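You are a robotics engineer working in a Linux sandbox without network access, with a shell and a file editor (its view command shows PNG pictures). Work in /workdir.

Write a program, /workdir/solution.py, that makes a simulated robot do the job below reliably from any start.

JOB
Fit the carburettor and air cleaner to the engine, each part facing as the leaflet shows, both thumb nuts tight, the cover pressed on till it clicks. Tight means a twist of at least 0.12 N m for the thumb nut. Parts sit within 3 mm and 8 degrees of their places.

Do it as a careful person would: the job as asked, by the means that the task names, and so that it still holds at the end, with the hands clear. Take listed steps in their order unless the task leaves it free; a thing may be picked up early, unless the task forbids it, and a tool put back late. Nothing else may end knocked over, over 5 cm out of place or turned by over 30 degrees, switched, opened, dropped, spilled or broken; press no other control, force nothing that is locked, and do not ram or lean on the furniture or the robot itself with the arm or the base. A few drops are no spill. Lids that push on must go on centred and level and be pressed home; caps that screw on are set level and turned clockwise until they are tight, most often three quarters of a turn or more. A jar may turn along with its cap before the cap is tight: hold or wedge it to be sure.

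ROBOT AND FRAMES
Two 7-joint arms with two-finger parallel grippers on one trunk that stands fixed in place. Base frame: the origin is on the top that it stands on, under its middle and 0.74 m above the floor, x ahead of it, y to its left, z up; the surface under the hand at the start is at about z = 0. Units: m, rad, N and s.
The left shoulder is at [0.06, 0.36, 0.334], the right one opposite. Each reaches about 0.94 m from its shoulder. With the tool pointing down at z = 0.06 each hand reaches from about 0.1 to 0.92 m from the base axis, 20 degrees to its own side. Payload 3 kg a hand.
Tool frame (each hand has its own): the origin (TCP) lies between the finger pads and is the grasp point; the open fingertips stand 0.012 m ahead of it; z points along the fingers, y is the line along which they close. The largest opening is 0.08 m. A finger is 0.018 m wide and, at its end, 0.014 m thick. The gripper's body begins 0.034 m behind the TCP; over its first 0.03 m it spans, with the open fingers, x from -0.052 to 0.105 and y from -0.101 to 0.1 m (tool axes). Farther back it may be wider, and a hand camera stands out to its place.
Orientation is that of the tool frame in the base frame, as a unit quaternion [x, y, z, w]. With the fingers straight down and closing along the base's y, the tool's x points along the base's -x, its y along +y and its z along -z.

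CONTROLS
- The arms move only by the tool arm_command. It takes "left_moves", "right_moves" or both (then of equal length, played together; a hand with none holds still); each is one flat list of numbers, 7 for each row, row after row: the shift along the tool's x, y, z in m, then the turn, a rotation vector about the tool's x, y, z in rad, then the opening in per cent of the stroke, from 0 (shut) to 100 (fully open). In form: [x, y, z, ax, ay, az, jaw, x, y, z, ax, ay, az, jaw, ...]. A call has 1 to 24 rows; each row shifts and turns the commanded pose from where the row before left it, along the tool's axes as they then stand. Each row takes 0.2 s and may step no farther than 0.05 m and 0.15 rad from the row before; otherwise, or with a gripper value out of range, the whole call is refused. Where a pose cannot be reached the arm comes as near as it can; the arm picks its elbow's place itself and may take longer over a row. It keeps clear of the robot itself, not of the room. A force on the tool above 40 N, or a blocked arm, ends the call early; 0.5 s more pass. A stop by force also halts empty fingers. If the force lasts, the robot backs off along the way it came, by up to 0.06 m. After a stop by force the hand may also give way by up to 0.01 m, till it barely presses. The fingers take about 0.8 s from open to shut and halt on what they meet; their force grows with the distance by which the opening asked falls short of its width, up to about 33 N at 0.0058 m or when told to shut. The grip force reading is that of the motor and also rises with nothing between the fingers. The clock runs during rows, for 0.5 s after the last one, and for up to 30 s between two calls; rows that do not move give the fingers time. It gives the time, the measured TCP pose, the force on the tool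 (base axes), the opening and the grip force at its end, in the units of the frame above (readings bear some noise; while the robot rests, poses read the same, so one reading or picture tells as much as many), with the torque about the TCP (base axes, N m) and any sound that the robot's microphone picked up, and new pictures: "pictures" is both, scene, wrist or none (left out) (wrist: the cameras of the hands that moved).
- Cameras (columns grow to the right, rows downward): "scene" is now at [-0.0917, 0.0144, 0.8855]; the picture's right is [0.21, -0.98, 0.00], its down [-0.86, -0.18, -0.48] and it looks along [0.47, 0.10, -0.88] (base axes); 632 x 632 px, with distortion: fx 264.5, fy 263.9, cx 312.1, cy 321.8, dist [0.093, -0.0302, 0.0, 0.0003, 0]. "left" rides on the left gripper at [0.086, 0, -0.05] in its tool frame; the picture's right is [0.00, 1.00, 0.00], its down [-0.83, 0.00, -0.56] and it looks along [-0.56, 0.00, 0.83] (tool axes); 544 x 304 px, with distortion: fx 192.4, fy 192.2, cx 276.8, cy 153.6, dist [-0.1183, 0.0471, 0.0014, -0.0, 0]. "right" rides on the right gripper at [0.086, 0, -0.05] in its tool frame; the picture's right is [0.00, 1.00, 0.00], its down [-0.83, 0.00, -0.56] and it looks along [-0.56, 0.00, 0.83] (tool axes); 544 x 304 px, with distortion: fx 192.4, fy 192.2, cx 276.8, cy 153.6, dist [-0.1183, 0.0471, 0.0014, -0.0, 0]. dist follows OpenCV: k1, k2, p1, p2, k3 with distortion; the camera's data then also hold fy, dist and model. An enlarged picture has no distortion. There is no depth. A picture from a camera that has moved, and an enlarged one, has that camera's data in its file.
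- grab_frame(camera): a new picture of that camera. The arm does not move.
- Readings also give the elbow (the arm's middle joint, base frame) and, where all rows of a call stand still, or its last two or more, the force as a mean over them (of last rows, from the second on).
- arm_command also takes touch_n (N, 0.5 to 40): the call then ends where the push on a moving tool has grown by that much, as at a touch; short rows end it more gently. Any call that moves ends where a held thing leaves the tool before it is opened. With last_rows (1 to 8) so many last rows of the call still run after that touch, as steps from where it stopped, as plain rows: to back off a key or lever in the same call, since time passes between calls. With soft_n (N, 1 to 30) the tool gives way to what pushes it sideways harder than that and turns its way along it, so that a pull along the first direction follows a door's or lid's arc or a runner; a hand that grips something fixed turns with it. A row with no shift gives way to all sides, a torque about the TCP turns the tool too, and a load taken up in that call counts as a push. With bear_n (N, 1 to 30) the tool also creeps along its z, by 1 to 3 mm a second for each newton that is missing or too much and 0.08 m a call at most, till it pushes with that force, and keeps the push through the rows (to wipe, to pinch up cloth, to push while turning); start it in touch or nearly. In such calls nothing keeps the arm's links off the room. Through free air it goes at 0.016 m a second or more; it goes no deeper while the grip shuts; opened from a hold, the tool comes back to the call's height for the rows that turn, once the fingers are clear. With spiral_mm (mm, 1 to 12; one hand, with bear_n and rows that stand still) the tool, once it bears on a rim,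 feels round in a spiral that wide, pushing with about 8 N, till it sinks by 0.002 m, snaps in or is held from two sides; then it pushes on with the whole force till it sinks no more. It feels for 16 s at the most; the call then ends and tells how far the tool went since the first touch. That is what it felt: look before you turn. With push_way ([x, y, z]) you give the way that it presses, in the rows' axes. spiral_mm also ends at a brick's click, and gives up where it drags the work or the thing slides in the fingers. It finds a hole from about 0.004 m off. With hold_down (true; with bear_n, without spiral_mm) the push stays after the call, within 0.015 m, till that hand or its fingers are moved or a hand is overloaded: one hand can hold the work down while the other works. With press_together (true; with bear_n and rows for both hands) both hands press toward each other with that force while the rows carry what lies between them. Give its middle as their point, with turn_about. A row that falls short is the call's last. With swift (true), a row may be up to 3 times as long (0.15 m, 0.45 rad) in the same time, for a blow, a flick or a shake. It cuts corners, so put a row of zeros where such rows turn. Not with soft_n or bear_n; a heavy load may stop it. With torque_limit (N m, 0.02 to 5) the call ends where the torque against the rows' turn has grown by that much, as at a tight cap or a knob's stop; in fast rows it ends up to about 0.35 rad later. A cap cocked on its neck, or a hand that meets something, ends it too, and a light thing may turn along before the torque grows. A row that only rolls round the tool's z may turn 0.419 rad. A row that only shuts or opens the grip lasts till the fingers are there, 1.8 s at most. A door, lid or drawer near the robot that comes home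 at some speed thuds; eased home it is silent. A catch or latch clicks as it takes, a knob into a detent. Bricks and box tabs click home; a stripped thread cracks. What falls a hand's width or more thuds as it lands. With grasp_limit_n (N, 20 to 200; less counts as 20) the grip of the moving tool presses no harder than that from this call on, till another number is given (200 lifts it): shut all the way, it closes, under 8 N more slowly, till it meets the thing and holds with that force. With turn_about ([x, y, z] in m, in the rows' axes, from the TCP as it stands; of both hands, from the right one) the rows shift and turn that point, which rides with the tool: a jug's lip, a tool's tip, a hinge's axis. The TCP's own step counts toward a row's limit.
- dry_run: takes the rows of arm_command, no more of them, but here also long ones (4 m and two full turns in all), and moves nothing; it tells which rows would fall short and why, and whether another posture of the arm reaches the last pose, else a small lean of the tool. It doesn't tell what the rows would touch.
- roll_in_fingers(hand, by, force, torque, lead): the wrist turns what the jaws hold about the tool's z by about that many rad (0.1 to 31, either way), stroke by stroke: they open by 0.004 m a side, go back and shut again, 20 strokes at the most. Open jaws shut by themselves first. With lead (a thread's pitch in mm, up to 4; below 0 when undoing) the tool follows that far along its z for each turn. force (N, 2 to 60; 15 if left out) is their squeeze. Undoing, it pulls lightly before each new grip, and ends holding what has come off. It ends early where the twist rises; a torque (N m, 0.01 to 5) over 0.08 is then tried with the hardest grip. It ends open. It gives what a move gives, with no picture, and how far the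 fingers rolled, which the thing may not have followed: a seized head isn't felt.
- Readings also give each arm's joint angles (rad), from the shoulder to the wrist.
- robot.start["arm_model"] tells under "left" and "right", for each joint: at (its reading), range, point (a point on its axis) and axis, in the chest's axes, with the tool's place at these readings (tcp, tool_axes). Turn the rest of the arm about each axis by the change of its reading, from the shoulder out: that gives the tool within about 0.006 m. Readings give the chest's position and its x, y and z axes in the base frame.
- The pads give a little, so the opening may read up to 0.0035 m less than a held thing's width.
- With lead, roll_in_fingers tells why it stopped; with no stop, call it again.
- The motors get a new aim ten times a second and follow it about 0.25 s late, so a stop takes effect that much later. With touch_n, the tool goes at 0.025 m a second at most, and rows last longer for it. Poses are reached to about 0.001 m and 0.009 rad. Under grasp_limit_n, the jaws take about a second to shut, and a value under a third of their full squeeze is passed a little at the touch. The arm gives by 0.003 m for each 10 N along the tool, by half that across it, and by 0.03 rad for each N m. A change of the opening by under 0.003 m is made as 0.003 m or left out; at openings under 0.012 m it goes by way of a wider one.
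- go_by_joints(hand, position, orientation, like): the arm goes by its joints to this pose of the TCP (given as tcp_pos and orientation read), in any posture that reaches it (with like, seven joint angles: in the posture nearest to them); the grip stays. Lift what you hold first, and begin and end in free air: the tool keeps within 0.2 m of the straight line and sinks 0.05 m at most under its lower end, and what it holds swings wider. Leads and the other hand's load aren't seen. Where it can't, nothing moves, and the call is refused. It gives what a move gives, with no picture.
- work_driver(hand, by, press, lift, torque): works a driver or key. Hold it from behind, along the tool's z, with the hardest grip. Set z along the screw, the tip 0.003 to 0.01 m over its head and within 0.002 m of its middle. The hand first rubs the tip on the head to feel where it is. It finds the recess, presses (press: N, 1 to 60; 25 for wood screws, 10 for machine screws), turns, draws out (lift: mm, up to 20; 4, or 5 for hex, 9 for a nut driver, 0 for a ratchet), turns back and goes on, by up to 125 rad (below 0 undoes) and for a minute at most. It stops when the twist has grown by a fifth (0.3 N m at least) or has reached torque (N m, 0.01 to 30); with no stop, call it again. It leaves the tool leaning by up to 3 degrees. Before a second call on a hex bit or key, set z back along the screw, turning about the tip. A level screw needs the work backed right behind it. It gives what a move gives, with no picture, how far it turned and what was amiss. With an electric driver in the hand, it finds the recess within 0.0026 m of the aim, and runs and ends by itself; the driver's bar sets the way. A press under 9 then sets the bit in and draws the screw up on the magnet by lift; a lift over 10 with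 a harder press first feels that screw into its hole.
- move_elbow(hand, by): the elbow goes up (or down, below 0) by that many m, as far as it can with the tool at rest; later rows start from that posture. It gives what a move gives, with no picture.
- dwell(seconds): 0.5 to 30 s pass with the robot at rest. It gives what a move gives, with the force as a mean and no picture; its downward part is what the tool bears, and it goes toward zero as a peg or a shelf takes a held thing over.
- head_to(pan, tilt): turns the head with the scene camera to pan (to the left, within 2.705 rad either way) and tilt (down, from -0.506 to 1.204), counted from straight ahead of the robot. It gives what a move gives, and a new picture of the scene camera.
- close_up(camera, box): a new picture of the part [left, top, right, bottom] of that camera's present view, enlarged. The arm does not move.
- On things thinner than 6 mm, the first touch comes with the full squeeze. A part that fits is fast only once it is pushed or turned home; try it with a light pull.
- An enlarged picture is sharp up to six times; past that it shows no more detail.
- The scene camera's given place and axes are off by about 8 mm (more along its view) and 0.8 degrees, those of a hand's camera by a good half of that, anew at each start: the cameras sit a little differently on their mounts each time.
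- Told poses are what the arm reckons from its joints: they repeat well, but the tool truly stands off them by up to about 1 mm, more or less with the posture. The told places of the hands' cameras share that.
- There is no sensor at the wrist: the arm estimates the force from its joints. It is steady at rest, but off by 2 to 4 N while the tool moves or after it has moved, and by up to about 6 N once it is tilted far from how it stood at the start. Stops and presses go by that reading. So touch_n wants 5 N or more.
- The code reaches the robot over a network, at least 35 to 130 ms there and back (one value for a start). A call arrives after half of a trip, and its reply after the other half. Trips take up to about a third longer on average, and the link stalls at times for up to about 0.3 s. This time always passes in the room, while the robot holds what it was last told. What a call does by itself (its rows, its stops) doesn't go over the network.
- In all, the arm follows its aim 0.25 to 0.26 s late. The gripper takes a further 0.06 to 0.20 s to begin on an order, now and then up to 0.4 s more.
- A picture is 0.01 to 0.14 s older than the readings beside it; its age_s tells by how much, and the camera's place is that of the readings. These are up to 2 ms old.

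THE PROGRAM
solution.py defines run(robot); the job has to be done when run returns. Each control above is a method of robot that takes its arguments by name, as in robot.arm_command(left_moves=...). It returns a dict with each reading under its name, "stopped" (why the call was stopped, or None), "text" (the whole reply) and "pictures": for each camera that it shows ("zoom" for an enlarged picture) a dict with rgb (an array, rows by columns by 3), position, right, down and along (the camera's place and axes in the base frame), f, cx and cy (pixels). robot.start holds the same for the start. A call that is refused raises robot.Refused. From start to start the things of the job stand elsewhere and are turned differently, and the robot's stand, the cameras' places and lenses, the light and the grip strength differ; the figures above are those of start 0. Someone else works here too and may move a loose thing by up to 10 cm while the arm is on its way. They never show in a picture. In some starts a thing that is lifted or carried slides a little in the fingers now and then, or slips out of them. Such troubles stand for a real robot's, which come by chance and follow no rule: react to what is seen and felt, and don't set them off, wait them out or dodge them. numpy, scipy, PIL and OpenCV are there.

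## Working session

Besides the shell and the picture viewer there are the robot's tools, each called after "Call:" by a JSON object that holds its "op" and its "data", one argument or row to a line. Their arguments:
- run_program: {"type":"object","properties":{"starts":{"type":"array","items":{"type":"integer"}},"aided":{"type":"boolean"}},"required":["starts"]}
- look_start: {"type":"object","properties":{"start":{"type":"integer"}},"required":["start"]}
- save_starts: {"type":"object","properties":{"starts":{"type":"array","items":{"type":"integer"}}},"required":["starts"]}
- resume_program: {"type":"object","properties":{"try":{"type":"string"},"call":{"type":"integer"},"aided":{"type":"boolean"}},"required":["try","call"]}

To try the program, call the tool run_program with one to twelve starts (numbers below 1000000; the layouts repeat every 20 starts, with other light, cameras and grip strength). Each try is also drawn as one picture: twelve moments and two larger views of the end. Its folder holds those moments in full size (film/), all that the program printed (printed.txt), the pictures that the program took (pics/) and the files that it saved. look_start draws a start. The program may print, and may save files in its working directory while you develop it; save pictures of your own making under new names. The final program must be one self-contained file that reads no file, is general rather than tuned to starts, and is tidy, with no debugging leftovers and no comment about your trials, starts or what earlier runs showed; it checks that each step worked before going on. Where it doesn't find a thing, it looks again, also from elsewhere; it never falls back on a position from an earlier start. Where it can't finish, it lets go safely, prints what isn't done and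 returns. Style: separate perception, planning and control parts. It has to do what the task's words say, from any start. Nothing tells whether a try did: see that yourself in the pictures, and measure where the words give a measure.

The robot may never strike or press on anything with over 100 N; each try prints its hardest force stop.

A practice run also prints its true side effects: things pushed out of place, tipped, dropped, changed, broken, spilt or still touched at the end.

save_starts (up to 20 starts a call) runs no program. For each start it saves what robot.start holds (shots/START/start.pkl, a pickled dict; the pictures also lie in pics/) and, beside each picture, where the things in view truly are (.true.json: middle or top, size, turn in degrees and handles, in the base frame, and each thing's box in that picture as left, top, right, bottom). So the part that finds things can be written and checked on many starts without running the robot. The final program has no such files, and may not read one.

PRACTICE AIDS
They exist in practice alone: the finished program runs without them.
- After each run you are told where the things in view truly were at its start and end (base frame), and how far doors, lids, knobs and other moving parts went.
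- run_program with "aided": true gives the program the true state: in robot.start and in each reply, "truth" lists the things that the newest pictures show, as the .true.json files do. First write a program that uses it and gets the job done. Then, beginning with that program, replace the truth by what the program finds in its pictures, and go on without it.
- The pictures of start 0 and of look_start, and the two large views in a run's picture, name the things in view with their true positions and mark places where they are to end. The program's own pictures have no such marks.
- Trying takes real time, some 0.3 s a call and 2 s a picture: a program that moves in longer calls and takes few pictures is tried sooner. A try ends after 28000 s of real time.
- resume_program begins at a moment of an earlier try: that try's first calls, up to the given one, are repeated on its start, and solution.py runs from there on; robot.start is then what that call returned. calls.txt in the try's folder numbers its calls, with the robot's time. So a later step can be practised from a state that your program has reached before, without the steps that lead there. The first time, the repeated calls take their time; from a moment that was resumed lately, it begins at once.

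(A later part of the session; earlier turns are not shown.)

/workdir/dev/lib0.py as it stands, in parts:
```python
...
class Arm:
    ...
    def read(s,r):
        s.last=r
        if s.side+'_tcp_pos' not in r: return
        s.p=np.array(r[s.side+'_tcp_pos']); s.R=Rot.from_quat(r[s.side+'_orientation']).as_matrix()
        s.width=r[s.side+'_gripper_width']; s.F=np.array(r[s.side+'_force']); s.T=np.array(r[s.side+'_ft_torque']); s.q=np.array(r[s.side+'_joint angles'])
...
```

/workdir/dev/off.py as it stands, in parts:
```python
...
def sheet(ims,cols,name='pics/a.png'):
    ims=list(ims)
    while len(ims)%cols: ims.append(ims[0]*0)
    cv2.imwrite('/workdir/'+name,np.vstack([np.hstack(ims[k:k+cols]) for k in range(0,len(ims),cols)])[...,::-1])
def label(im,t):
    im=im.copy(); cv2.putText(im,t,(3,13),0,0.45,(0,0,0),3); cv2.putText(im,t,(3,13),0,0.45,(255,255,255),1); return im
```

```bash
cd /workdir && cat src/b_catalogue.py src/c_perception.py
```

```text
# =============================================================================
# Catalogue: the kit, the bench and the hand
# =============================================================================

STUD_X = 22.0               # the studs stand this far either side of the bore
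STUD_HEIGHT = 71.5          # above the flange
FLANGE_Z = 0.098            # height of the engine's flange, m
BOARD_Z = 0.010             # height of the kit board's top, m
THREAD_PITCH = 1.0 * MM


@dataclass
class Grip:
    """Where the pads meet a part, in the part's frame."""
    point: tuple            # midway between the pads, mm
    angle: float            # of the closing line about the part's z, degrees
    width: float            # mm
    margin: float = 7.0     # gap on each side while the fingers come down, mm
    cost: float = 0.0


@dataclass
class Shape:
    """A part in its own frame: origin under its middle, z up, x along the studs."""
    name: str
    colours: list           # a colour of the palette, with points whose image shows it
    height: float
    edges: list             # crisp curves
    solids: list
    shafts: list = field(default_factory=list)      # upright cylinders: x, radius, low, high
    fold: int = 0           # symmetry about z; 0 for a round part
    grips: list = field(default_factory=list)
    rests: tuple = ()       # the other ways up in which it can lie
    two_sided: bool = False
    squeeze: float = 200.0  # limit of the grip force, N

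    def __post_init__(self):
        self.edges = np.vstack(self.edges)
        self.height *= MM
        self.middle = np.array([0, 0, self.height / 2])
        self.radius = np.hypot(*self.edges[:, :2].T).max()


def twins(shape, count=8):
    """The turns about z that leave the shape as it is."""
    count = shape.fold or count
    return [turn(z=2 * np.pi * k / count) for k in range(count)]


def nearest_twin(shape, pose, wanted):
    """Of the poses that look the same, the one that is turned most like the wanted one."""
    return max((pose @ twin for twin in twins(shape, 72)),
               key=lambda twin: np.sum(twin[:3, :3] * wanted[:3, :3]))


def lozenge(z, inset=0.0):
    return outline(z, [(0, 0, 19 - inset), (STUD_X, 0, 9 - inset), (-STUD_X, 0, 9 - inset)])


def lozenge_solid(low, high):
    return prism(low, high, 19, (STUD_X, 0), taper=10 / STUD_X)


def plate(z, xs, ys, radius):
    return outline(z, [(x - np.sign(x) * radius, y - np.sign(y) * radius, radius)
                       for x in xs for y in ys])


def holes(z, bore, stud):
    return [circle(z, bore), circle(z, stud, STUD_X), circle(z, stud, -STUD_X)]


def ring_of_points(z, radius):
    return circle(z, radius, spacing=1e3)[:, :3]


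ON_SIDE, ON_OTHER_SIDE, UPSIDE_DOWN = turn(x=np.pi / 2), turn(x=-np.pi / 2), turn(x=np.pi)
STUD_EDGES = [circle(STUD_HEIGHT - 1.3, 3, x) for x in (STUD_X, -STUD_X)]
STUD_SOLIDS = [prism(0, STUD_HEIGHT - 1.3, 3, at=(x, 0)) for x in (STUD_X, -STUD_X)]

FLANGE = Shape(
    'engine', [('steel', ring_of_points(0, 14))], 0, fold=2,
    edges=[lozenge(0, 0.15), circle(-0.6, 8.8), *STUD_EDGES],
    shafts=[(x, 3, 4, STUD_HEIGHT - 3) for x in (STUD_X, -STUD_X)],
    solids=[lozenge_solid(-10, -1), *STUD_SOLIDS])

GASKET = Shape(
    'gasket', [('mint', ring_of_points(1.5, 14))], 1.5, fold=2, two_sided=True, squeeze=20,
    edges=[lozenge(1.5), *holes(1.5, 9, 3.5)],
    solids=[lozenge_solid(0, 1.5)])

INSULATOR = Shape(
    'insulator block', [('brown', ring_of_points(8, 14))], 16, fold=2, two_sided=True,
    edges=[lozenge(15.7), lozenge(0.3), *holes(16, 9.6, 4.1), *holes(0, 9.6, 4.1)],
    shafts=[], solids=[lozenge_solid(0, 16)])

BAFFLE = Shape(
    'baffle plate', [('steel', ring_of_points(1.5, 15))], 1.5, fold=1,
    edges=[plate(1.5, (-34, 34), (-29.5, 27), 5), *holes(1.5, 9, 3.5),
           curve([(-28.5, 27.5, 2), (-28.5, 27.5, 24), (28.5, 27.5, 24), (28.5, 27.5, 2)], closed=False)],
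    solids=[block((-34, 34), (-29.5, 27), (0, 1.5), 5), block((-28.5, 28.5), (26.5, 29), (0, 23.5))])

CARBURETTOR = Shape(
    'carburettor', [('steel', ring_of_points(34, 13)), ('red', ring_of_points(18, 2) - [0, 27 * MM, 0])], 34, fold=1,
    edges=[plate(34, (-28.9, 28.9), (-15.9, 15.9), 5.4), *holes(34, 9.6, 4.2)],
    solids=[block((-29, 29), (-16, 16), (0, 34), 5.4), block((-19, 19), (-21, 19.5), (4, 30)),
            prism(9, 25, 8, at=(0, -26)), block((-38, 34), (-10, 10), (4, 22))])

BASE = Shape(
    'filter base', [('black', ring_of_points(4, 45))], 14, fold=2,
    edges=[*holes(4, 9, 3.5), circle(8, 33, spacing=4), circle(8, 35.5, spacing=4),
           circle(14, 55, spacing=5), circle(14, 57.6, spacing=5), circle(2, 61, spacing=5)],
    solids=[prism(0, 4, 60.5), prism(0, 8.3, 35.5, wall=2.5), prism(0, 14, 57.6, wall=2.6)])

NUT = Shape(
    'thumb nut', [('brass', ring_of_points(8.5, 5.5))], 17, rests=(ON_SIDE,),
    edges=[circle(16.7, 7.9, spacing=1.3), circle(17, 4.1), circle(0.3, 7.9, spacing=1.3), circle(0, 4.1)],
    shafts=[(0, 8, 1, 16)], solids=[prism(0, 17, 7.9)])

ELEMENT = Shape(
    'pleated element', [('orange', ring_of_points(32, 41))], 32, two_sided=True, squeeze=20,
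    edges=[circle(z, radius, spacing=4) for z in (0, 32) for radius in (36, 46)],
    solids=[prism(0, 32, 46, wall=10)])

SLEEVE = Shape(
    'pre-filter sleeve', [('yellow', ring_of_points(28, 50))], 30, two_sided=True, squeeze=20,
    edges=[circle(z, radius, spacing=4) for z in (0.5, 29.5) for radius in (47, 53.5)],
    solids=[prism(0, 30, 53.5, wall=6.5)])

COVER = Shape(
    'filter cover', [('purple', ring_of_points(38, 35))], 56,
    edges=[circle(0, 61, spacing=4), circle(36.5, 61, spacing=4), circle(56, 18), circle(42, 18)],
    shafts=[(0, 61, 2, 34), (0, 18, 43, 55)],
    solids=[prism(0, 36.5, 61), prism(0, 41, 40), prism(0, 56, 18)])

# Typical colours of everything on the bench, as red, green and blue.
PALETTE = {
    'wood': (175, 148, 105), 'mat': (75, 108, 85), 'blue': (50, 80, 120), 'mint': (85, 155, 105),
    'brown': (90, 38, 25), 'steel': (185, 185, 178), 'black': (35, 35, 35), 'brass': (185, 135, 35),
    'orange': (225, 85, 45), 'yellow': (215, 190, 45), 'purple': (112, 62, 98), 'red': (205, 25, 25),
}

# The hand, in its tool frame.
CAMERA_MOUNT = frame((0.0862, 0, -0.0505), (turn(y=-34.16 * DEG) @ turn(z=np.pi / 2))[:3, :3])
FINGERTIP = 0.012
STROKE = 0.08


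def finger_solids(opening):
    inner = opening / MM / 2
    steps = ((14, (-6, 12)), (20, (-16, -6)), (26, (-34, -16)))
    return [block((-9, 9), (side * inner, side * (inner + thick)), zs)
            for side in (1, -1) for thick, zs in steps]


# =============================================================================
# Perception
# =============================================================================

class View:
    """An undistorted picture of a hand camera, with the hand's state when it was taken."""

    def __init__(self, picture, tool, opening, mount):
        self.rgb = picture['rgb']
        self.focal, self.centre = picture['f'], np.array([picture['cx'], picture['cy']])
        self.size = np.array(self.rgb.shape[1::-1])
        self.tool, self.opening, self.mount = tool, opening, mount
        self.tone = cv2.GaussianBlur(np.log(self.rgb.astype(np.float32) + 25), (0, 0), 0.9)
        self.shares = None

    @property
    def camera(self):
        return self.tool @ self.mount

    def project(self, points):
        """Pixels of points that are given in the camera's frame."""
        return points[..., :2] / np.maximum(points[..., 2:], 0.01) * self.focal + self.centre

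    def pixels(self, points):
        return self.project(apply(inverse(self.camera), np.atleast_2d(points)))

    def inside(self, pixels, border=2):
        return np.all((pixels > border) & (pixels < self.size - 1 - border), axis=-1)

    def pixel_size(self, point):
        return apply(inverse(self.camera), np.atleast_2d(point))[0, 2] / self.focal

    def colour_share(self, colour):
        """For each pixel, how surely it has this colour of the palette rather than another."""
        if self.shares is None:
            self.shares = colour_shares(self.tone)
        return self.shares[colour]


def sample(image, pixels):
    pixels = np.asarray(pixels, np.float32)
    flat = pixels.reshape(len(pixels), -1, 2)
    values = cv2.remap(image, flat, None, cv2.INTER_LINEAR, borderMode=cv2.BORDER_REPLICATE)
    return values.reshape(pixels.shape[:-1] + image.shape[2:])


def colour_shares(tone):
    """Softly sorts the pixels into the palette, by hue far more than by brightness."""
    axes = np.array([[12, -12, 0], [4.5, 4.5, -9], [0.9, 0.9, 0.9]], np.float32).T
    palette = np.log(np.array(list(PALETTE.values()), np.float32) + 25) @ axes
    score = (tone.reshape(-1, 3) @ axes) @ palette.T - 0.5 * (palette ** 2).sum(1)
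    score = np.exp(np.maximum(score - score.max(1, keepdims=True), -30))
    score /= score.sum(1, keepdims=True)
    return {name: score[:, k].reshape(tone.shape[:2]).copy() for k, name in enumerate(PALETTE)}


RAY_STEPS = np.array([2, 6, 1.2, 3, 4.5, 8, 10, 13, 16, 20, 24, 28, 33, 38, 44, 50, 57, 65]) * MM


def visible_edges(shape, pose, view, thorough=True):
    """The shape's edges and the limbs of its shafts, as far as the camera can see them."""
    eye = (inverse(pose) @ view.camera)[:3, 3]
    edges = [shape.edges]
    for x, radius, low, high in np.reshape(shape.shafts, (-1, 4)) * MM:
        spread = np.arccos(min(radius / np.hypot(eye[0] - x, eye[1]), 1))
        heights = np.arange(low, high, 2 * MM)
        for angle in np.arctan2(eye[1], eye[0] - x) + np.array([spread, -spread]):
            limb = np.tile([x + radius * np.cos(angle), radius * np.sin(angle), 0, 0, 0, 1],
                           (len(heights), 1))
            limb[:, 2] = heights
            edges.append(limb)
    edges = np.vstack(edges)
    sight = eye - edges[:, :3]
    sight /= np.linalg.norm(sight, axis=1, keepdims=True)
    rays = edges[:, None, :3] + sight[:, None] * RAY_STEPS[:None if thorough else 2, None]
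    seen = clearance(shape.solids, rays).min(1) > -0.25 * MM
    seen &= np.abs((sight * edges[:, 3:]).sum(1)) < 0.96
    if thorough:
        in_tool = apply(inverse(view.tool) @ pose, edges[:, :3])
        rays = in_tool[:, None] + (view.mount[:3, 3] - in_tool)[:, None] * np.linspace(0, 0.9, 40)[:, None]
        seen &= clearance(finger_solids(view.opening), rays).min(1) > 0.7 * MM
    return edges[seen]


def project_edges(view, relative, edges):
    """Pixels and image normals of edges, for a pose relative to the camera."""
    pixels = view.project(apply(relative, edges[:, :3]))
    along = view.project(apply(relative, edges[:, :3] + 0.1 * MM * edges[:, 3:])) - pixels
    along /= np.linalg.norm(along, axis=1, keepdims=True) + 1e-12
    return pixels, along[:, ::-1] * [1, -1]


def nearest_edges(view, pixels, normals, reach):
    """How far along each normal the picture has a clear edge, and whether it has one."""
    offsets = np.arange(-np.ceil(reach) - 2, np.ceil(reach) + 2.1, 0.5)
    spots = pixels[:, None] + offsets[:, None] * normals[:, None]
    sideways = normals[:, None, ::-1] * [1.5, -1.5]
    profile = sum(sample(view.tone, spots + k * sideways) for k in (-1, 0, 1)) / 3
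    slope = np.linalg.norm(profile[:, 3:] - profile[:, :-3], axis=2) / 1.5
    before, here, after = slope[:, :-2], slope[:, 1:-1], slope[:, 2:]
    offsets = offsets[1:-4] + 0.75
    peak = (here >= before) & (here > after) & (here > 0.022)
    merit = peak * here / (here + 0.08) * np.exp(-0.5 * (offsets / (0.6 * reach)) ** 2)
    best = (np.arange(len(pixels)), merit.argmax(1))
    bend = np.minimum(before[best] - 2 * here[best] + after[best], -1e-9)
    offset = offsets[best[1]] + np.clip(0.25 * (before[best] - after[best]) / bend, -0.25, 0.25)
    return offset, peak[best] & view.inside(pixels + offset[:, None] * normals)


@dataclass
class Sighting:
    pose: np.ndarray
    support: float          # share of the edges that the views bear out
    colour: float           # share of the part's surface that has its colour

    @property
    def merit(self):
        return self.support + 0.3 * self.colour


FREE = np.array([5 * MM, 5 * MM, 5 * MM, 0.15, 0.15, 0.15])
LEVEL = np.array([5 * MM, 5 * MM, 2 * MM, 1e-4, 1e-4, 0.15])
REACHES = np.array([2.5, 2, 1.4, 1, 0.7, 0.7]) * MM


def edge_errors(view, edges, poses, reach):
    """Offsets of the picture's edges from those of poses[0], their rates toward the other
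    poses, and the share that agrees. The unit is what an edge can be trusted to."""
    relative = inverse(view.camera) @ poses
    pixel = max(apply(relative[0], edges[:, :3])[:, 2].mean() / view.focal, 0.05 * MM)
    grain = max(1.0, 0.35 * MM / pixel)
    pixels, normals = project_edges(view, relative[0], edges)
    offset, found = nearest_edges(view, pixels, normals, max(reach / pixel, 1.5))
    rates = ((view.project(apply(relative[1:], edges[:, :3])) - pixels) * normals).sum(2).T
    agreeing = (found & (np.abs(offset) < 1.3 * grain)).sum()
    return (offset[found] / grain, rates[found] / grain,
            agreeing / max(view.inside(pixels).sum(), 0.6 * len(pixels)))


def colour_agreement(shape, view, pose):
    shares = [sample(view.colour_share(colour), view.pixels(apply(pose, points))).mean()
              for colour, points in shape.colours]
    return float(np.mean(shares))


def refine(shape, views, guess, spread=FREE, reaches=REACHES):
    """The pose, expected within spread of the guess, that fits the edges in the views best."""
    centred, x = guess @ frame(shape.middle), np.zeros(6)
    probes = np.vstack([np.zeros(6), np.eye(6) * 1e-5])
    seen = [(view, visible_edges(shape, guess, view)) for view in views]
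    if any(len(edges) < 12 for _, edges in seen):
        return Sighting(guess, 0.0, 0.0)
    for reach in reaches:
        poses = np.array([nudged(centred, x + probe) for probe in probes]) @ frame(-shape.middle)
        errors, rates, supports = zip(*(edge_errors(*entry, poses, reach) for entry in seen))
        errors, rates, step = np.concatenate(errors), np.vstack(rates) * 1e5, np.zeros(6)
        for width in np.geomspace(max(reach / (0.5 * MM), 1.0), 0.7, 4):
            weighted = rates.T / (1 + ((errors - rates @ step) / width) ** 2)
            step = np.linalg.solve(weighted @ rates + np.diag(spread ** -2),
                                   weighted @ errors - x * spread ** -2)
        x = x + step
    pose = nudged(centred, x) @ frame(-shape.middle)
    return Sighting(pose, min(supports), colour_agreement(shape, views[-1], pose))


def solve_mount(views, flanges):
    """The camera's true mount and the flange's pose, from where each view alone put the flange.

    Also returns by how much each view disagrees with that, in metres.
    """
    points = FLANGE.edges[::6, :3]
    first = levelled(flanges[0], FLANGE_Z)
    seen = [view.project(apply(inverse(view.camera) @ nearest_twin(FLANGE, flange, first), points))
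            for view, flange in zip(views, flanges)]
    sizes = [view.pixel_size(first[:3, 3]) for view in views]
    spread = np.array([8 * MM] * 3 + [0.02] * 3 + [0.03, 0.03, 0.5 * MM, 0.002, 0.002, 0.1])

    def errors(x):
        mount, flange = nudged(CAMERA_MOUNT, x[:6]), nudged(first, x[6:])
        return [(view.project(apply(inverse(view.tool @ mount) @ flange, points)) - pixels) * size
                for view, pixels, size in zip(views, seen, sizes)]

    x = least_squares(lambda x: np.r_[np.ravel(errors(x)) / (0.8 * MM), x / spread],
                      np.zeros(12), x_scale=spread).x
    misfits = np.sqrt(np.mean(np.square(errors(x)), axis=(1, 2)) * 2)
    return nudged(CAMERA_MOUNT, x[:6]), nudged(first, x[6:]), misfits


def match(shape, view, guesses, slack, spread=FREE, tries=3):
    """Slides each guess over the picture by up to slack, and refines the likeliest ones."""
    pixel = view.pixel_size(apply(guesses[0], shape.middle[None]))
    scale = min(1.0, pixel / (min(1.1 * MM, shape.radius / 14)))
    span = int(np.ceil(slack / pixel * scale))
    small = cv2.resize(view.tone, None, fx=scale, fy=scale, interpolation=cv2.INTER_AREA)
    across, down = (cv2.Sobel(small, cv2.CV_32F, k, 1 - k, scale=0.125) for k in (1, 0))
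    bearing = np.dstack([(across ** 2 - down ** 2).sum(2), 2 * (across * down).sum(2)])
    bearing /= (across ** 2 + down ** 2).sum(2)[..., None] + 0.06 ** 2
    bearing = np.pad(cv2.GaussianBlur(bearing, (0, 0), 0.8), [(span, span), (span, span), (0, 0)])
    windows = sliding_window_view(bearing, (2 * span + 1, 2 * span + 1), (0, 1))
    camera, ranked = view.camera, []
    for guess in guesses:
        edges = visible_edges(shape, guess, view, thorough=False)[::2]
        relative = inverse(camera) @ guess
        pixels, normals = project_edges(view, relative, edges)
        shown = view.inside(pixels, 1 / scale)
        if shown.sum() < 8:
            continue
        u, v = np.round((pixels[shown] + 0.5) * scale - 0.5).astype(int).T
        nx, ny = normals[shown].T
        wanted = np.c_[nx ** 2 - ny ** 2, 2 * nx * ny].astype(np.float32)
        score = np.tensordot(wanted, windows[v, u], 2) / np.sqrt(len(edges))
        row, column = np.unravel_index(score.argmax(), score.shape)
        slide = camera[:3, :2] @ (np.array([column, row]) - span) * pixel / scale
        ranked.append((score.max(), frame(slide) @ guess))
    ranked.sort(key=lambda entry: -entry[0])
    found = [refine(shape, [view], pose, spread) for _, pose in ranked[:tries]]
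    return max(found, key=lambda sighting: sighting.merit, default=None)


def colour_spots(view, colour, radius, height, count):
    """Points at a height where the view shows a patch of the colour, the clearest first."""
    camera, cell = view.camera, max(radius / 8, 1.5 * MM)
    corners = np.array([[0, 0], [1, 0], [0, 1], [1, 1]]) * view.size
    rays = np.c_[(corners - view.centre) / view.focal, np.ones(4)] @ camera[:3, :3].T
    ground = camera[:2, 3] + rays[:, :2] * (camera[2, 3] - height) / np.maximum(-rays[:, 2:], 0.3)
    low, high = np.maximum(ground.min(0), BENCH[0]), np.minimum(ground.max(0), BENCH[1])
    if np.any(high - low < 2 * cell):
        return []
    grid = np.stack(np.meshgrid(*map(np.arange, low, high, (cell, cell)), [height], indexing='ij'), -1)[:, :, 0]
    pixels = view.pixels(grid)
    patch = sample(view.colour_share(colour), pixels) * view.inside(pixels).astype(np.float32)
    size = radius / cell
    offsets = np.arange(-int(1.7 * size), int(1.7 * size) + 1)
    distance = np.hypot(*np.meshgrid(offsets, offsets))
    disc, rim = distance <= size, (distance > 1.2 * size) & (distance <= 1.7 * size)
    response = cv2.filter2D(patch, -1, disc / disc.sum() - rim / rim.sum(), borderType=cv2.BORDER_CONSTANT)
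    peaks = (response == cv2.dilate(response, disc.astype(np.uint8))) & (response > 0.06)
    order = np.argsort(-response[peaks])[:count]
    return list(zip(response[peaks][order], grid[peaks][order]))


BENCH = np.array([[0.08, -0.8], [0.62, 0.8]])
```

```bash
cd /workdir && cat dev/lib0.py dev/kin1.py dev/off.py dev/t2.py
```

```text
import numpy as np, cv2, pickle
from scipy.spatial.transform import Rotation as Rot

def down(yaw=0.0, pitch=0.0, roll=0.0):
    R0=np.diag([-1.,1,-1])
    return Rot.from_euler('z',yaw).as_matrix()@R0@Rot.from_euler('y',pitch).as_matrix()@Rot.from_euler('x',roll).as_matrix()

class Arm:
    def __init__(s,robot,side):
        s.robot=robot; s.side=side; s.jaw=100; s.read(robot.start); s.jaw=min(100,s.width/0.08*100)
    def read(s,r):
        s.last=r
        if s.side+'_tcp_pos' not in r: return
        s.p=np.array(r[s.side+'_tcp_pos']); s.R=Rot.from_quat(r[s.side+'_orientation']).as_matrix()
        s.width=r[s.side+'_gripper_width']; s.F=np.array(r[s.side+'_force']); s.T=np.array(r[s.side+'_ft_torque']); s.q=np.array(r[s.side+'_joint angles'])
    def rows(s,p,R,jaw,step=0.045,tstep=0.14):
        w=Rot.from_matrix(s.R.T@R).as_rotvec(); d=np.asarray(p)-s.p
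        n=max(1,int(np.ceil(max(np.linalg.norm(d)/step,np.linalg.norm(w)/tstep))))
        out=[]
        for k in range(n):
            Rk=s.R@Rot.from_rotvec(w*k/n).as_matrix()
            out.append([*(Rk.T@d/n),*(w/n),jaw])
        return out
    def send(s,rows,**o):
        for k in range(0,len(rows),24):
            r=s.robot.arm_command(**{s.side+'_moves':[float(v) for row in rows[k:k+24] for v in row]},**o)
            s.read(r)
            if r['stopped']: log('STOP',r['stopped']); break
        return r
    def move(s,p=None,R=None,jaw=None,step=0.045,hold=0,**o):
        if p is None: p=s.p
        if R is None: R=s.R
        if jaw is not None: s.jaw=jaw
        r=s.send(s.rows(p,R,s.jaw,step)+[[0]*6+[s.jaw]]*hold,**o)
        e=s.p-np.asarray(p); a=Rot.from_matrix(R@s.R.T).as_rotvec()
        log(s.side,'t',r['time_s'],'at',s.p,'err mm',np.round(e*1000,1),'deg',np.round(np.degrees(a),2),'F',s.F,'T',s.T,'w',s.width,'q',np.round(s.q,2))
        return r
CAMP=np.array([0.086,0,-0.05])
def view_pose(target,yaw,dist,ang,pitch=0.0):
    "camera sees target at distance dist, ang rad from tool z towards the fingers"
    R=down(yaw,pitch); d=np.array([-np.sin(ang),0,np.cos(ang)])
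    return np.asarray(target)-R@(CAMP+dist*d),R
SHOTS=[]
def zoom(arm,target,size,tag=''):
    A=np.array([[0,1,0],[-0.826,0,-0.5635],[-0.5635,0,0.826]])
    c=A@(arm.R.T@(np.asarray(target)-arm.p)-CAMP); x=c[:2]/c[2]; r2=x@x
    x=x*(1-0.1183*r2+0.0471*r2*r2); u=x*192.4+[276.8,153.6]
    h=max(size/c[2]*192.4,51)/2; w=h*544/304
    u[0]=np.clip(u[0],w,544-w);u[1]=np.clip(u[1],h,304-h)
    r=arm.robot.close_up(camera=arm.side,box=[int(u[0]-w),int(u[1]-h),int(u[0]+w),int(u[1]+h)])
    z=dict(r['pictures']['zoom']); z.update(tag=tag,p=arm.p.copy(),R=arm.R.copy(),side=arm.side,width=arm.width,q=arm.q.copy(),truth=r.get('truth'))
    SHOTS.append(z); pickle.dump(SHOTS,open('shots.pkl','wb'))
    return z
def truth(robot,name):
    return [t for t in robot.start['truth'] if t['name']==name]
def log(*a):
    with open('log.txt','a') as f: print(*a,file=f)
def extra(r):
    skip=('time_s','left_','right_','chest','head','left joints','right joints')
    return ' | '.join(l for l in r['text'].split('\n') if not l.startswith(skip))
def tr(robot,name,cam='scene'):
    return [t for t in robot.grab_frame(camera=cam)['truth'] if t['name']==name]
import numpy as np, pickle
from scipy.spatial.transform import Rotation as Rot
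class Chain:
    def __init__(s,start,side):
        m=start['arm_model'][side]; C=np.array(start['chest axes']).T; c=np.array(start['chest position'])
        s.at=np.array(m['at']); s.lim=np.array(m['range']); s.pt=np.array(m['point'])@C.T+c
        ax=np.array(m['axis'])@C.T; s.ax=ax/np.linalg.norm(ax,axis=1)[:,None]
        s.tcp=C@m['tcp']+c; s.R=C@np.array(m['tool_axes']).T
    def fk(s,q):
        n=len(q); R=np.tile(np.eye(3),(n,1,1)); t=np.zeros((n,3)); P=[];A=[]
        for j in range(7):
            P.append(R@s.pt[j]+t); A.append(R@s.ax[j])
            Rj=Rot.from_rotvec(np.outer(q[:,j]-s.at[j],s.ax[j])).as_matrix()
            t=t+np.einsum('nij,nj->ni',R,s.pt[j]-Rj@s.pt[j]); R=R@Rj
        return R@s.tcp+t,R@s.R,np.stack(P,1),np.stack(A,1)
    def ik(s,p,R,q,iters=60,margin=0.03):
        q=q.copy()
        for it in range(iters):
            pp,RR,P,A=s.fk(q)
            e=np.c_[p-pp,0.3*Rot.from_matrix(R@RR.transpose(0,2,1)).as_rotvec()]
            J=np.concatenate([np.cross(A,pp[:,None]-P),0.3*A],2).transpose(0,2,1)
            for k in range(2):
                dq=(J.transpose(0,2,1)@np.linalg.solve(J@J.transpose(0,2,1)+1e-4*np.eye(6),e[...,None]))[...,0]
                blk=((q<=s.lim[:,0]+margin+1e-6)&(dq<0))|((q>=s.lim[:,1]-margin-1e-6)&(dq>0))
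                J=J*~blk[:,None,:]
            dq*=np.minimum(1,0.3/(np.abs(dq).max(1,keepdims=True)+1e-9))
            q=np.clip(q+dq,s.lim[:,0]+margin,s.lim[:,1]-margin)
        return q,np.linalg.norm(e,axis=1)
def seedq(c,side,p,R):
    sg=-1 if side=='left' else 1
    az=np.arctan2(p[1]-c.pt[0][1],p[0]-c.pt[0][0])
    q=np.array([[sg*az,0,0,2.3,0,0.6,a] for a in (-3,-1.5,0,1.5)])
    q,e=c.ik(np.asarray(p),R,q)
    k=np.argmin(e*1000+np.abs(q[:,2])+np.abs(q[:,4])+0.1*np.abs(q[:,6]+0.78))
    return q[k],e[k]
def goto(a,p,R):
    c=Chain(a.robot.start,a.side); q,e=seedq(c,a.side,p,R)
    try:
        r=a.robot.go_by_joints(hand=a.side,position=[float(v) for v in p],orientation=[float(v) for v in Rot.from_matrix(R).as_quat()],like=[float(v) for v in q])
        a.read(r); log('goto',np.round(p,3),'t',r['time_s'],'e',round(e,4),np.round(q,2),'->',np.round(a.q,2),np.round((a.p-p)*1000,1),r['stopped'])
    except a.robot.Refused as ex: print('REFUSED',ex)
import pickle,sys,time,glob
exec(''.join(open(f'/workdir/src/{n}.py').read() for n in('a_geometry','b_catalogue','c_perception')))
np.set_printoptions(precision=2,suppress=True,linewidth=170)
SH={'intake gasket':GASKET,'insulator block':INSULATOR,'baffle plate':BAFFLE,'new carburettor':CARBURETTOR,'filter base':BASE,'thumb nut':NUT,'pleated element':ELEMENT,'pre-filter sleeve':SLEEVE,'filter cover':COVER,'short engine':FLANGE}
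def mk(z,mount=None): return View(z,frame(z['p'],z['R']),z['width'],CAMERA_MOUNT if mount is None else mount)
def overlay(view,shape,pose,up=2):
    im=cv2.resize(view.rgb,None,fx=up,fy=up,interpolation=cv2.INTER_CUBIC)
    e=visible_edges(shape,pose,view); px,n=project_edges(view,inverse(view.camera)@pose,e)
    pixel=view.pixel_size(pose[:3,3]); off,f=nearest_edges(view,px,n,max(0.7e-3/pixel,1.5)); g=max(1,.35e-3/pixel)
    for p,o,k in zip(px,off,f): cv2.circle(im,tuple(np.round(((p+.5)*up-.5)*16).astype(int)),20,(0,255,255) if k and abs(o)<1.3*g else (255,0,255),-1,cv2.LINE_AA,4)
    return im,(px+.5)*up
def crop(im,px,size=300,pad=0.12):
    lo,hi=px.min(0),px.max(0); c=(lo+hi)/2; h=max(hi-lo)*(.5+pad); s=size/2/h
    return cv2.warpAffine(im,np.array([[s,0,size/2-s*c[0]],[0,s,size/2-s*c[1]]]),(size,size),flags=cv2.INTER_AREA)
def sheet(ims,cols,name='pics/a.png'):
    ims=list(ims)
    while len(ims)%cols: ims.append(ims[0]*0)
    cv2.imwrite('/workdir/'+name,np.vstack([np.hstack(ims[k:k+cols]) for k in range(0,len(ims),cols)])[...,::-1])
def label(im,t):
    im=im.copy(); cv2.putText(im,t,(3,13),0,0.45,(0,0,0),3); cv2.putText(im,t,(3,13),0,0.45,(255,255,255),1); return im
exec(open('/workdir/dev/off.py').read())
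import itertools
for n,y0 in ((3,.05),(7,-.05),(12,.05)):
  S=pickle.load(open(f'runs/005_start{n}/shots.pkl','rb'))
  for side in('left','right'):
    Z=[z for z in S if z['tag']=='cal'+side]
    true=shift(.375,y0,.098)@turn(z=-np.pi/2)
    for mode in('tcp','told'):
        V=[mk(z) for z in Z]
        if mode=='told':
            for v,z in zip(V,Z):
                A=np.c_[z['right'],z['down'],z['along']]; u,_,w=np.linalg.svd(A); v.tool=frame(z['position'],u@w)@inverse(CAMERA_MOUNT)
        F=[match(FLANGE,v,[true@turn(z=a) for a in(-.1,0,.1)],0.02) for v in V]
        m,f,mis=solve_mount(V,[s.pose for s in F])
        print(n,side,mode,'mount',step_between(CAMERA_MOUNT,m)*1000,'flange err',step_between(true,f)*1000,'misfit',mis*1000)
        if n==3 and side=='left' and mode=='tcp':
            for v,s in zip(V,F): print('   tcp',(v.tool[:3,3]-true[:3,3])*1000,'yaw %.0f tilt %.0f'%(heading(v.tool@turn(y=np.pi))/DEG,180-tilt(v.tool)/DEG),'sup %.2f'%s.support)
        if mode=='tcp' and n!=7 and side=='left': sheet([crop(*overlay(v,FLANGE,s.pose),size=330) for v,s in zip(V,F)],5,f'pics/a{n}.png')
```

View /workdir/start0/pics/000_scene.png

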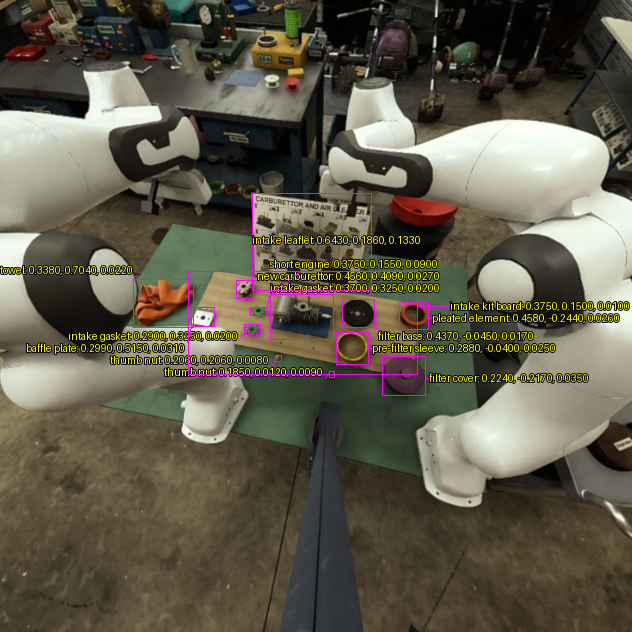

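```bash
cd /workdir && cat dev/e4.py && cat dev/t1.py && python3 -c "
import pickle,json
s=pickle.load(open('shots/0/start.pkl','rb'))
print([k for k in s]); print(json.dumps(s['arm_model']['left'])[:1500]); print(json.dumps(s['arm_model']['right'])[:1500])
print(json.dumps(json.load(open('shots/0/pics/000_scene.true.json')))[:3000])"
```

```text
def tile(arm,box,tag):
    r=arm.robot.close_up(camera=arm.side,box=[int(v) for v in box])
    z=dict(r['pictures']['zoom']); z.update(tag=tag,p=arm.p.copy(),R=arm.R.copy(),side=arm.side,width=arm.width,q=arm.q.copy(),truth=r.get('truth')); SHOTS.append(z); return z
def scene(robot,tag,box):
    r=robot.close_up(camera='scene',box=box); z=dict(r['pictures']['zoom']); z.update(tag=tag,side='scene',truth=r.get('truth')); SHOTS.append(z); return z
def run(robot):
    A={s:Arm(robot,s) for s in('left','right')}
    y0=[t for t in robot.start['truth'] if 'board' in t['name']][0]['centre'][1]
    scene(robot,'scene0',[156,180,476,500])
    things={}
    for s,sg in(('left',1),('right',-1)):
        a=A[s]; goto(a,[0.364,y0+sg*0.24,0.424],down(0,0.35))
    for s,sg in(('left',1),('right',-1)):
        a=A[s]; z=tile(a,[0,0,544,304],'full')
        for t in z['truth']: things[(t['name'],round(t['centre'][0],2),round(t['centre'][1],2))]=t
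        for i in(0,1):
            for j in(0,1): tile(a,[110+i*155,25+j*98,110+i*155+180,25+j*98+101],'tile')
    for s,sg in(('left',1),('right',-1)):
        a=A[s]; o=A['right' if sg>0 else 'left']
        goto(o,[0.3,-sg*0.68,0.4],down(-sg*0.9))
        for k,t in sorted(things.items(),key=lambda kv:-sg*kv[1]['centre'][1]):
            c=np.array(t['centre'])
            if 'yaw' not in t or 'board' in k[0] or 'leaflet' in k[0] or (c[1]-y0)*sg<-0.01: continue
            d=c[:2]-[0.06,sg*0.36]; az=np.arctan2(d[1],d[0]); r=max(np.linalg.norm(d)+0.03,0.29)
            R=down(az,0.35); goto(a,[0.06+r*np.cos(az),sg*0.36+r*np.sin(az),0.25],R)
            zoom(a,c,0.24,'wide '+k[0]); zoom(a,c,max(t['size'][:2])*1.25,'near '+k[0])
    goto(A['right'],[0.3,-0.68,0.4],down(-0.9))
    z=scene(robot,'scene1',[156,180,476,500])
    pickle.dump(SHOTS,open('shots.pkl','wb'))
exec(open('/workdir/dev/off.py').read())
print(CAMERA_MOUNT.round(4))
ims=[]
for n in (21,26,20):
    S=pickle.load(open(f'runs/015_start{n}/shots.pkl','rb'))
    done=set()
    for z in S:
        if not z['tag'].startswith('near'): continue
        name=z['tag'][5:]; sh=SH[name]
        if name in done: continue
        done.add(name)
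        v=mk(z); c=v.camera
        ts=[t for t in z['truth'] if t['name']==name]
        t=min(ts,key=lambda t:np.linalg.norm(v.pixels(t['centre'])-v.size/2))
        ctr=np.array(t['centre']) if sh is not FLANGE else np.array([.375,t['centre'][1]-.005,.098])
        if sh is BAFFLE: ctr[2]=.02
        t0=time.time()
        yaws=[0] if sh.fold==0 and sh is not NUT else np.arange(0,360/max(sh.fold,1),10)*DEG
        tl=[np.eye(4)]+([turn(a*np.cos(b),a*np.sin(b)) for a in(.25,.5) for b in np.arange(8)*np.pi/4] if sh is INSULATOR else [])
        G=[frame(ctr)@T@turn(z=y)@r@frame(-sh.middle) for y in yaws for T in tl for r in (np.eye(4),)+sh.rests]
        s=match(sh,v,G,0.016); dt=time.time()-t0
        print(n,name,len(G),'t %.2f sup %.2f col %.2f'%(dt,s.support,s.colour),(apply(s.pose,sh.middle[None])[0]-ctr)*1000,'tilt %.1f'%(tilt(s.pose)/DEG),t['tilt'],'yaw %.1f'%(heading(s.pose)/DEG),t['yaw'])
        ims.append(label(crop(*overlay(v,sh,s.pose),size=300),name))
sheet(ims[:20]+ims[-10:-6],6)
['stopped', 'text', 'time_s', 'left_tcp_pos', 'left_orientation', 'left_force', 'left_ft_torque', 'left_gripper_width', 'left_grip_force', 'left_joint angles', 'left_elbow', 'right_tcp_pos', 'right_orientation', 'right_force', 'right_ft_torque', 'right_gripper_width', 'right_grip_force', 'right_joint angles', 'right_elbow', 'chest position', 'chest axes', 'head pan, tilt', 'pictures', 'arm_model']
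{"at": [-0.31433, -0.43878, -0.0178, 2.39145, -0.0082, 1.18874, -0.32795], "range": [[-2.86234, 2.86234], [-1.72788, 1.72788], [-2.86234, 2.86234], [0.10472, 3.03687], [-2.86234, 2.86234], [-0.57596, 3.12414], [-3.64774, 2.07694]], "point": [[0.06, 0.36, 0.0], [0.06, 0.36, 0.0], [-0.0677, 0.3185, 0.2861], [0.0029, 0.343, 0.3211], [0.3692, 0.4681, 0.2546], [0.3692, 0.4681, 0.2546], [0.4525, 0.4964, 0.1476]], "axis": [[0.0, 0.0, -1.0], [-0.3093, 0.951, 0.0], [0.404, 0.1314, -0.9053], [-0.3245, 0.9459, -0.0075], [-0.8787, -0.2984, 0.3727], [-0.3216, 0.9469, 0.0001], [-0.0002, -0.0001, 1.0]], "slides": [false, false, false, false, false, false, false], "tcp": [0.4525, 0.4964, 0.0476], "tool_axes": [[-1.0, 0.0005, -0.0002], [0.0005, 1.0, 0.0001], [0.0002, 0.0001, -1.0]]}
{"at": [0.5702, 0.35046, 0.08133, 1.57202, -0.02967, 1.22016, 0.65712], "range": [[-2.86234, 2.86234], [-1.72788, 1.72788], [-2.86234, 2.86234], [0.10472, 3.03687], [-2.86234, 2.86234], [-0.57596, 3.12414], [-3.64774, 2.07694]], "point": [[0.06, -0.36, 0.0], [0.06, -0.36, 0.0], [0.1513, -0.3014, 0.2968], [0.2127, -0.2541, 0.2686], [0.5222, -0.0185, 0.2142], [0.5222, -0.0185, 0.2142], [0.5919, 0.0352, 0.1072]], "axis": [[0.0, 0.0, 1.0], [-0.5398, 0.8418, 0.0], [0.289, 0.1853, 0.9392], [-0.6023, 0.7978, 0.0279], [0.7438, 0.5735, -0.3433], [-0.6106, 0.7919, 0.0], [0.0, 0.0001, -1.0]], "slides": [false, false, false, false, false, false, false], "tcp": [0.5919, 0.0352, 0.0072], "tool_axes": [[-1.0, 0.0003, 0.0], [0.0003, 1.0, 0.0001], [0.0, 0.0001, -1.0]]}
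{"time_s": 0.0, "things": [{"name": "intake gasket", "centre": [0.29, 0.325, 0.02], "size": [0.062, 0.038, 0.002], "yaw": -90.0, "tilt": 0, "foot_top_z": [0.019, 0.021], "box": [244, 324, 260, 334]}, {"name": "baffle plate", "centre": [0.299, 0.515, 0.031], "size": [0.068, 0.058, 0.024], "yaw": -90.0, "tilt": 0, "foot_top_z": [0.019, 0.043], "box": [191, 307, 214, 326]}, {"name": "intake gasket", "centre": [0.37, 0.325, 0.02], "size": [0.062, 0.038, 0.002], "yaw": -90.0, "tilt": 0, "foot_top_z": [0.019, 0.021], "box": [250, 307, 266, 315]}, {"name": "new carburettor", "centre": [0.456, 0.409, 0.027], "size": [0.071, 0.055, 0.034], "yaw": 158.0, "tilt": 0, "foot_top_z": [0.01, 0.044], "box": [236, 280, 253, 298]}, {"name": "filter base", "centre": [0.437, -0.045, 0.017], "size": [0.122, 0.122, 0.014], "yaw": -90.0, "tilt": 0, "foot_top_z": [0.01, 0.024], "box": [342, 299, 374, 327]}, {"name": "pleated element", "centre": [0.458, -0.244, 0.026], "size": [0.092, 0.092, 0.032], "yaw": -144.0, "tilt": 0, "foot_top_z": [0.01, 0.042], "box": [399, 302, 428, 329]}, {"name": "pre-filter sleeve", "centre": [0.288, -0.04, 0.025], "size": [0.107, 0.107, 0.03], "yaw": -90.0, "tilt": 0, "foot_top_z": [0.01, 0.04], "box": [336, 332, 368, 364]}, {"name": "thumb nut", "centre": [0.206, 0.206, 0.008], "size": [0.016, 0.016, 0.017], "yaw": -90.0, "tilt": 90, "foot_top_z": [-0.002, 0.018], "box": [275, 355, 281, 361]}, {"name": "thumb nut", "centre": [0.185, 0.012, 0.009], "size": [0.016, 0.016, 0.017], "yaw": -80.0, "tilt": 0, "foot_top_z": [0.0, 0.017], "box": [329, 371, 334, 377]}, {"name": "filter cover", "centre": [0.224, -0.217, 0.035], "size": [0.122, 0.122, 0.056], "yaw": 141.0, "tilt": 7, "foot_top_z": [-0.003, 0.073], "box": [382, 356, 425, 395]}, {"name": "intake leaflet", "centre":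 [0.643, 0.186, 0.133], "size": [0.42, 0.193, 0.265], "yaw": -89.0, "tilt": 0, "foot_top_z": [0.0, 0.265], "box": [252, 193, 371, 290]}, {"name": "short engine", "centre": [0.375, 0.155, 0.09], "size": [0.21, 0.13, 0.159], "yaw": -90.0, "tilt": 0, "foot_top_z": [0.01, 0.169], "box": [270, 294, 333, 339]}, {"name": "intake kit board", "centre": [0.375, 0.15, 0.01], "size": [0.82, 0.3, 0.019], "yaw": -90.0, "tilt": 0, "foot_top_z": [0.0, 0.019], "box": [188, 271, 417, 374]}, {"name": "towel", "centre": [0.338, 0.704, 0.022], "corners": [[0.449, 0.648, 0.003], [0.302, 0.806, 0.016], [0.23, 0.709, 0.008], [0.394, 0.601, 0.006]], "top_z": 0.067, "own_corners": [[0.307, 0.786, 0.003], [0.23, 0.709, 0.008], [0.449, 0.648, 0.003], [0.395, 0.774, 0.021]], "lies_open": 0.25, "box": [133, 279, 193, 327]}]}
```

```bash
cd /workdir && cat > dev/layouts.py <<'E'
import json,glob,pickle
L={}
for n in range(20):
    T={}
    for f in glob.glob(f'/workdir/shots/{n}/pics/*.true.json'):
        for t in json.load(open(f))['things']: T[(t['name'],round(t['centre'][0],2),round(t['centre'][1],2))]=t
    for f in glob.glob(f'/workdir/runs/015_start{n+20}/shots.pkl'):
        for z in pickle.load(open(f,'rb')):
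            for t in z.get('truth') or []: T.setdefault((t['name'],round(t['centre'][0],2),round(t['centre'][1],2)),t)
    L[n]=list(T.values())
pickle.dump(L,open('/workdir/dev/layouts.pkl','wb'))
for n,T in L.items():
    s=''
    for k in ('board','insul','carb','base','nut','elem','sleeve','cover'):
        ts=[t for t in T if k in t['name']]
        s+=' %s:'%k[:3]+'|'.join('%.0f,%.0f'%(t['centre'][0]*1000,t['centre'][1]*1000)+(' t%d'%t['tilt'] if t['tilt'] else '')+(' y%d'%t['yaw'] if k in('insul','carb','base') else '') for t in ts)
    print(n,s)
E
python3 dev/layouts.py
```

```text
0  boa:375,150 ins:220,421 t30 y113 car:456,409 y158 bas:437,-45 y-90 nut:206,206 t90|185,12 ele:458,-244 sle:288,-40 cov:224,-217 t7
1  boa:375,50 ins:211,436 t15 y-43 car:455,320 y-156 bas:437,-145 y-90 nut:382,365|185,73 ele:516,-302 sle:288,-140 cov:271,-307
2  boa:375,50 ins:217,388 t24 y115 car:428,365 y95 bas:437,-145 y-90 nut:286,106|229,-39 ele:462,-328 sle:233,-131 cov:254,-317 t9
3  boa:375,50 ins:195,280 t10 y-2 car:421,385 y103 bas:437,-145 y-90 nut:262,110|201,-115 ele:466,-354 sle:288,-140 cov:295,-314
4  boa:375,-50 ins:220,259 t29 y-110 car:441,238 y149 bas:437,-245 y-90 nut:330,256|174,-205 ele:471,-375 sle:288,-240 cov:259,-398
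5  boa:375,-100 ins:220,60 t18 y-25 car:380,163 y158 bas:437,-295 y-90 nut:256,-16|207,-146 ele:500,-462 sle:288,-290 cov:255,-476 t8
6  boa:375,50 ins:168,203 y176 car:461,392 y-107 bas:437,-145 y-90 nut:442,271|180,26 ele:503,-282 sle:288,-140 cov:270,-319
7  boa: ins:210,156 t14 y140 car:395,346 y25 bas:437,-245 y-90 nut:330,222|260,-151 ele:489,-398 sle:288,-240 cov:299,-407
8  boa:375,50 ins:212,394 t16 y47 car:475,379 y83 bas:437,-145 y-90 nut:410,362|208,64 ele:509,-349 t10 sle:288,-140 cov:256,-322 t9
9  boa:375,50 ins:214,257 t15 y-21 car:480,317 y7 bas:437,-145 y-90 nut:234,151|205,17 ele:521,-345 t9 sle:288,-140 cov:236,-322 t7
10  boa:375,150 ins:247,443 y-173 car:444,398 y71 bas:457,-45 y1 nut:272,252|270,160 ele:457,-217 sle:288,-40 cov:195,-211 t6
11  boa:375,50 ins:207,229 t14 y-132 car:427,330 y-124 bas:437,-145 y-90 nut:318,314|175,-44 ele:505,-339 t12 sle:288,-140 cov:301,-329
12  boa:375,50 ins:172,187 y-110 car:407,397 y162 bas:437,-145 y-90 nut:375,338|182,-15 ele:438,-319 sle:288,-140 cov:268,-282
13  boa:375,50 ins:209,316 t15 y-43 car:427,361 y-44 bas:437,-145 y-90 nut:247,145|236,41 ele:469,-331 sle:278,-132 cov:268,-366 t7
14  boa: ins:214,399 t21 y-78 car:475,357 y-40 bas:437,-145 y-90 nut:253,131|167,-121 ele:521,-294 sle:288,-140 cov:293,-377 t8
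15  boa:375,50 ins:259,327 y37 car:488,348 y-156 bas:437,-145 y-90 nut:366,370|247,28 ele:463,-307 sle:288,-140 cov:238,-366 t6
16  boa: ins:184,168 y-69 car:430,366 y79 bas:437,-145 y-90 nut:287,132|194,59 ele:508,-342 t11 sle:306,-136 cov:305,-341
17  boa:375,-100 ins:176,44 y55 car:421,219 y78 bas:465,-292 y-5 nut:233,-58|178,-143 ele:491,-456 sle:288,-290 cov:249,-465 t9
18  boa:375,50 ins:216,177 t24 y-107 car:460,280 y-33 bas:437,-145 y-90 nut:280,132|274,44 ele:532,-318 t12 sle:288,-140 cov:242,-340 t7
19  boa:375,-150 ins:262,129 y147 car:441,158 y-155 bas:437,-345 y-90 nut:229,-96 ele:505,-548 t10 sle:288,-340 cov:279,-555 t8
```

```bash
cd /workdir && cat > dev/t3.py <<'E'
exec(open('/workdir/dev/off.py').read())
ims=[]
for n in (20,21,22,23,25,26,28,29,30):
    S=pickle.load(open(f'runs/015_start{n}/shots.pkl','rb'))
    for z in S:
        if z['tag']=='full': ims.append(label(z['rgb'],f'{n} {z["side"]} f={z["f"]:.0f}'))
print(ims[0].shape,[ (z['tag'],z['rgb'].shape,round(z['f'])) for z in S][:16])
sheet(ims[:12],3)
E
python3 dev/t3.py
```

```text
(307, 544, 3) [('scene0', (632, 632, 3), 564), ('full', (307, 544, 3), 182), ('tile', (307, 544, 3), 528), ('tile', (307, 544, 3), 543), ('tile', (307, 544, 3), 528), ('tile', (307, 544, 3), 542), ('full', (307, 544, 3), 182), ('tile', (307, 544, 3), 528), ('tile', (307, 544, 3), 543), ('tile', (307, 544, 3), 528), ('tile', (307, 544, 3), 542), ('wide baffle plate', (307, 544, 3), 346), ('near baffle plate', (307, 544, 3), 1039), ('wide insulator block', (307, 544, 3), 344), ('near insulator block', (307, 544, 3), 1098), ('wide new carburettor', (307, 544, 3), 351)]
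```

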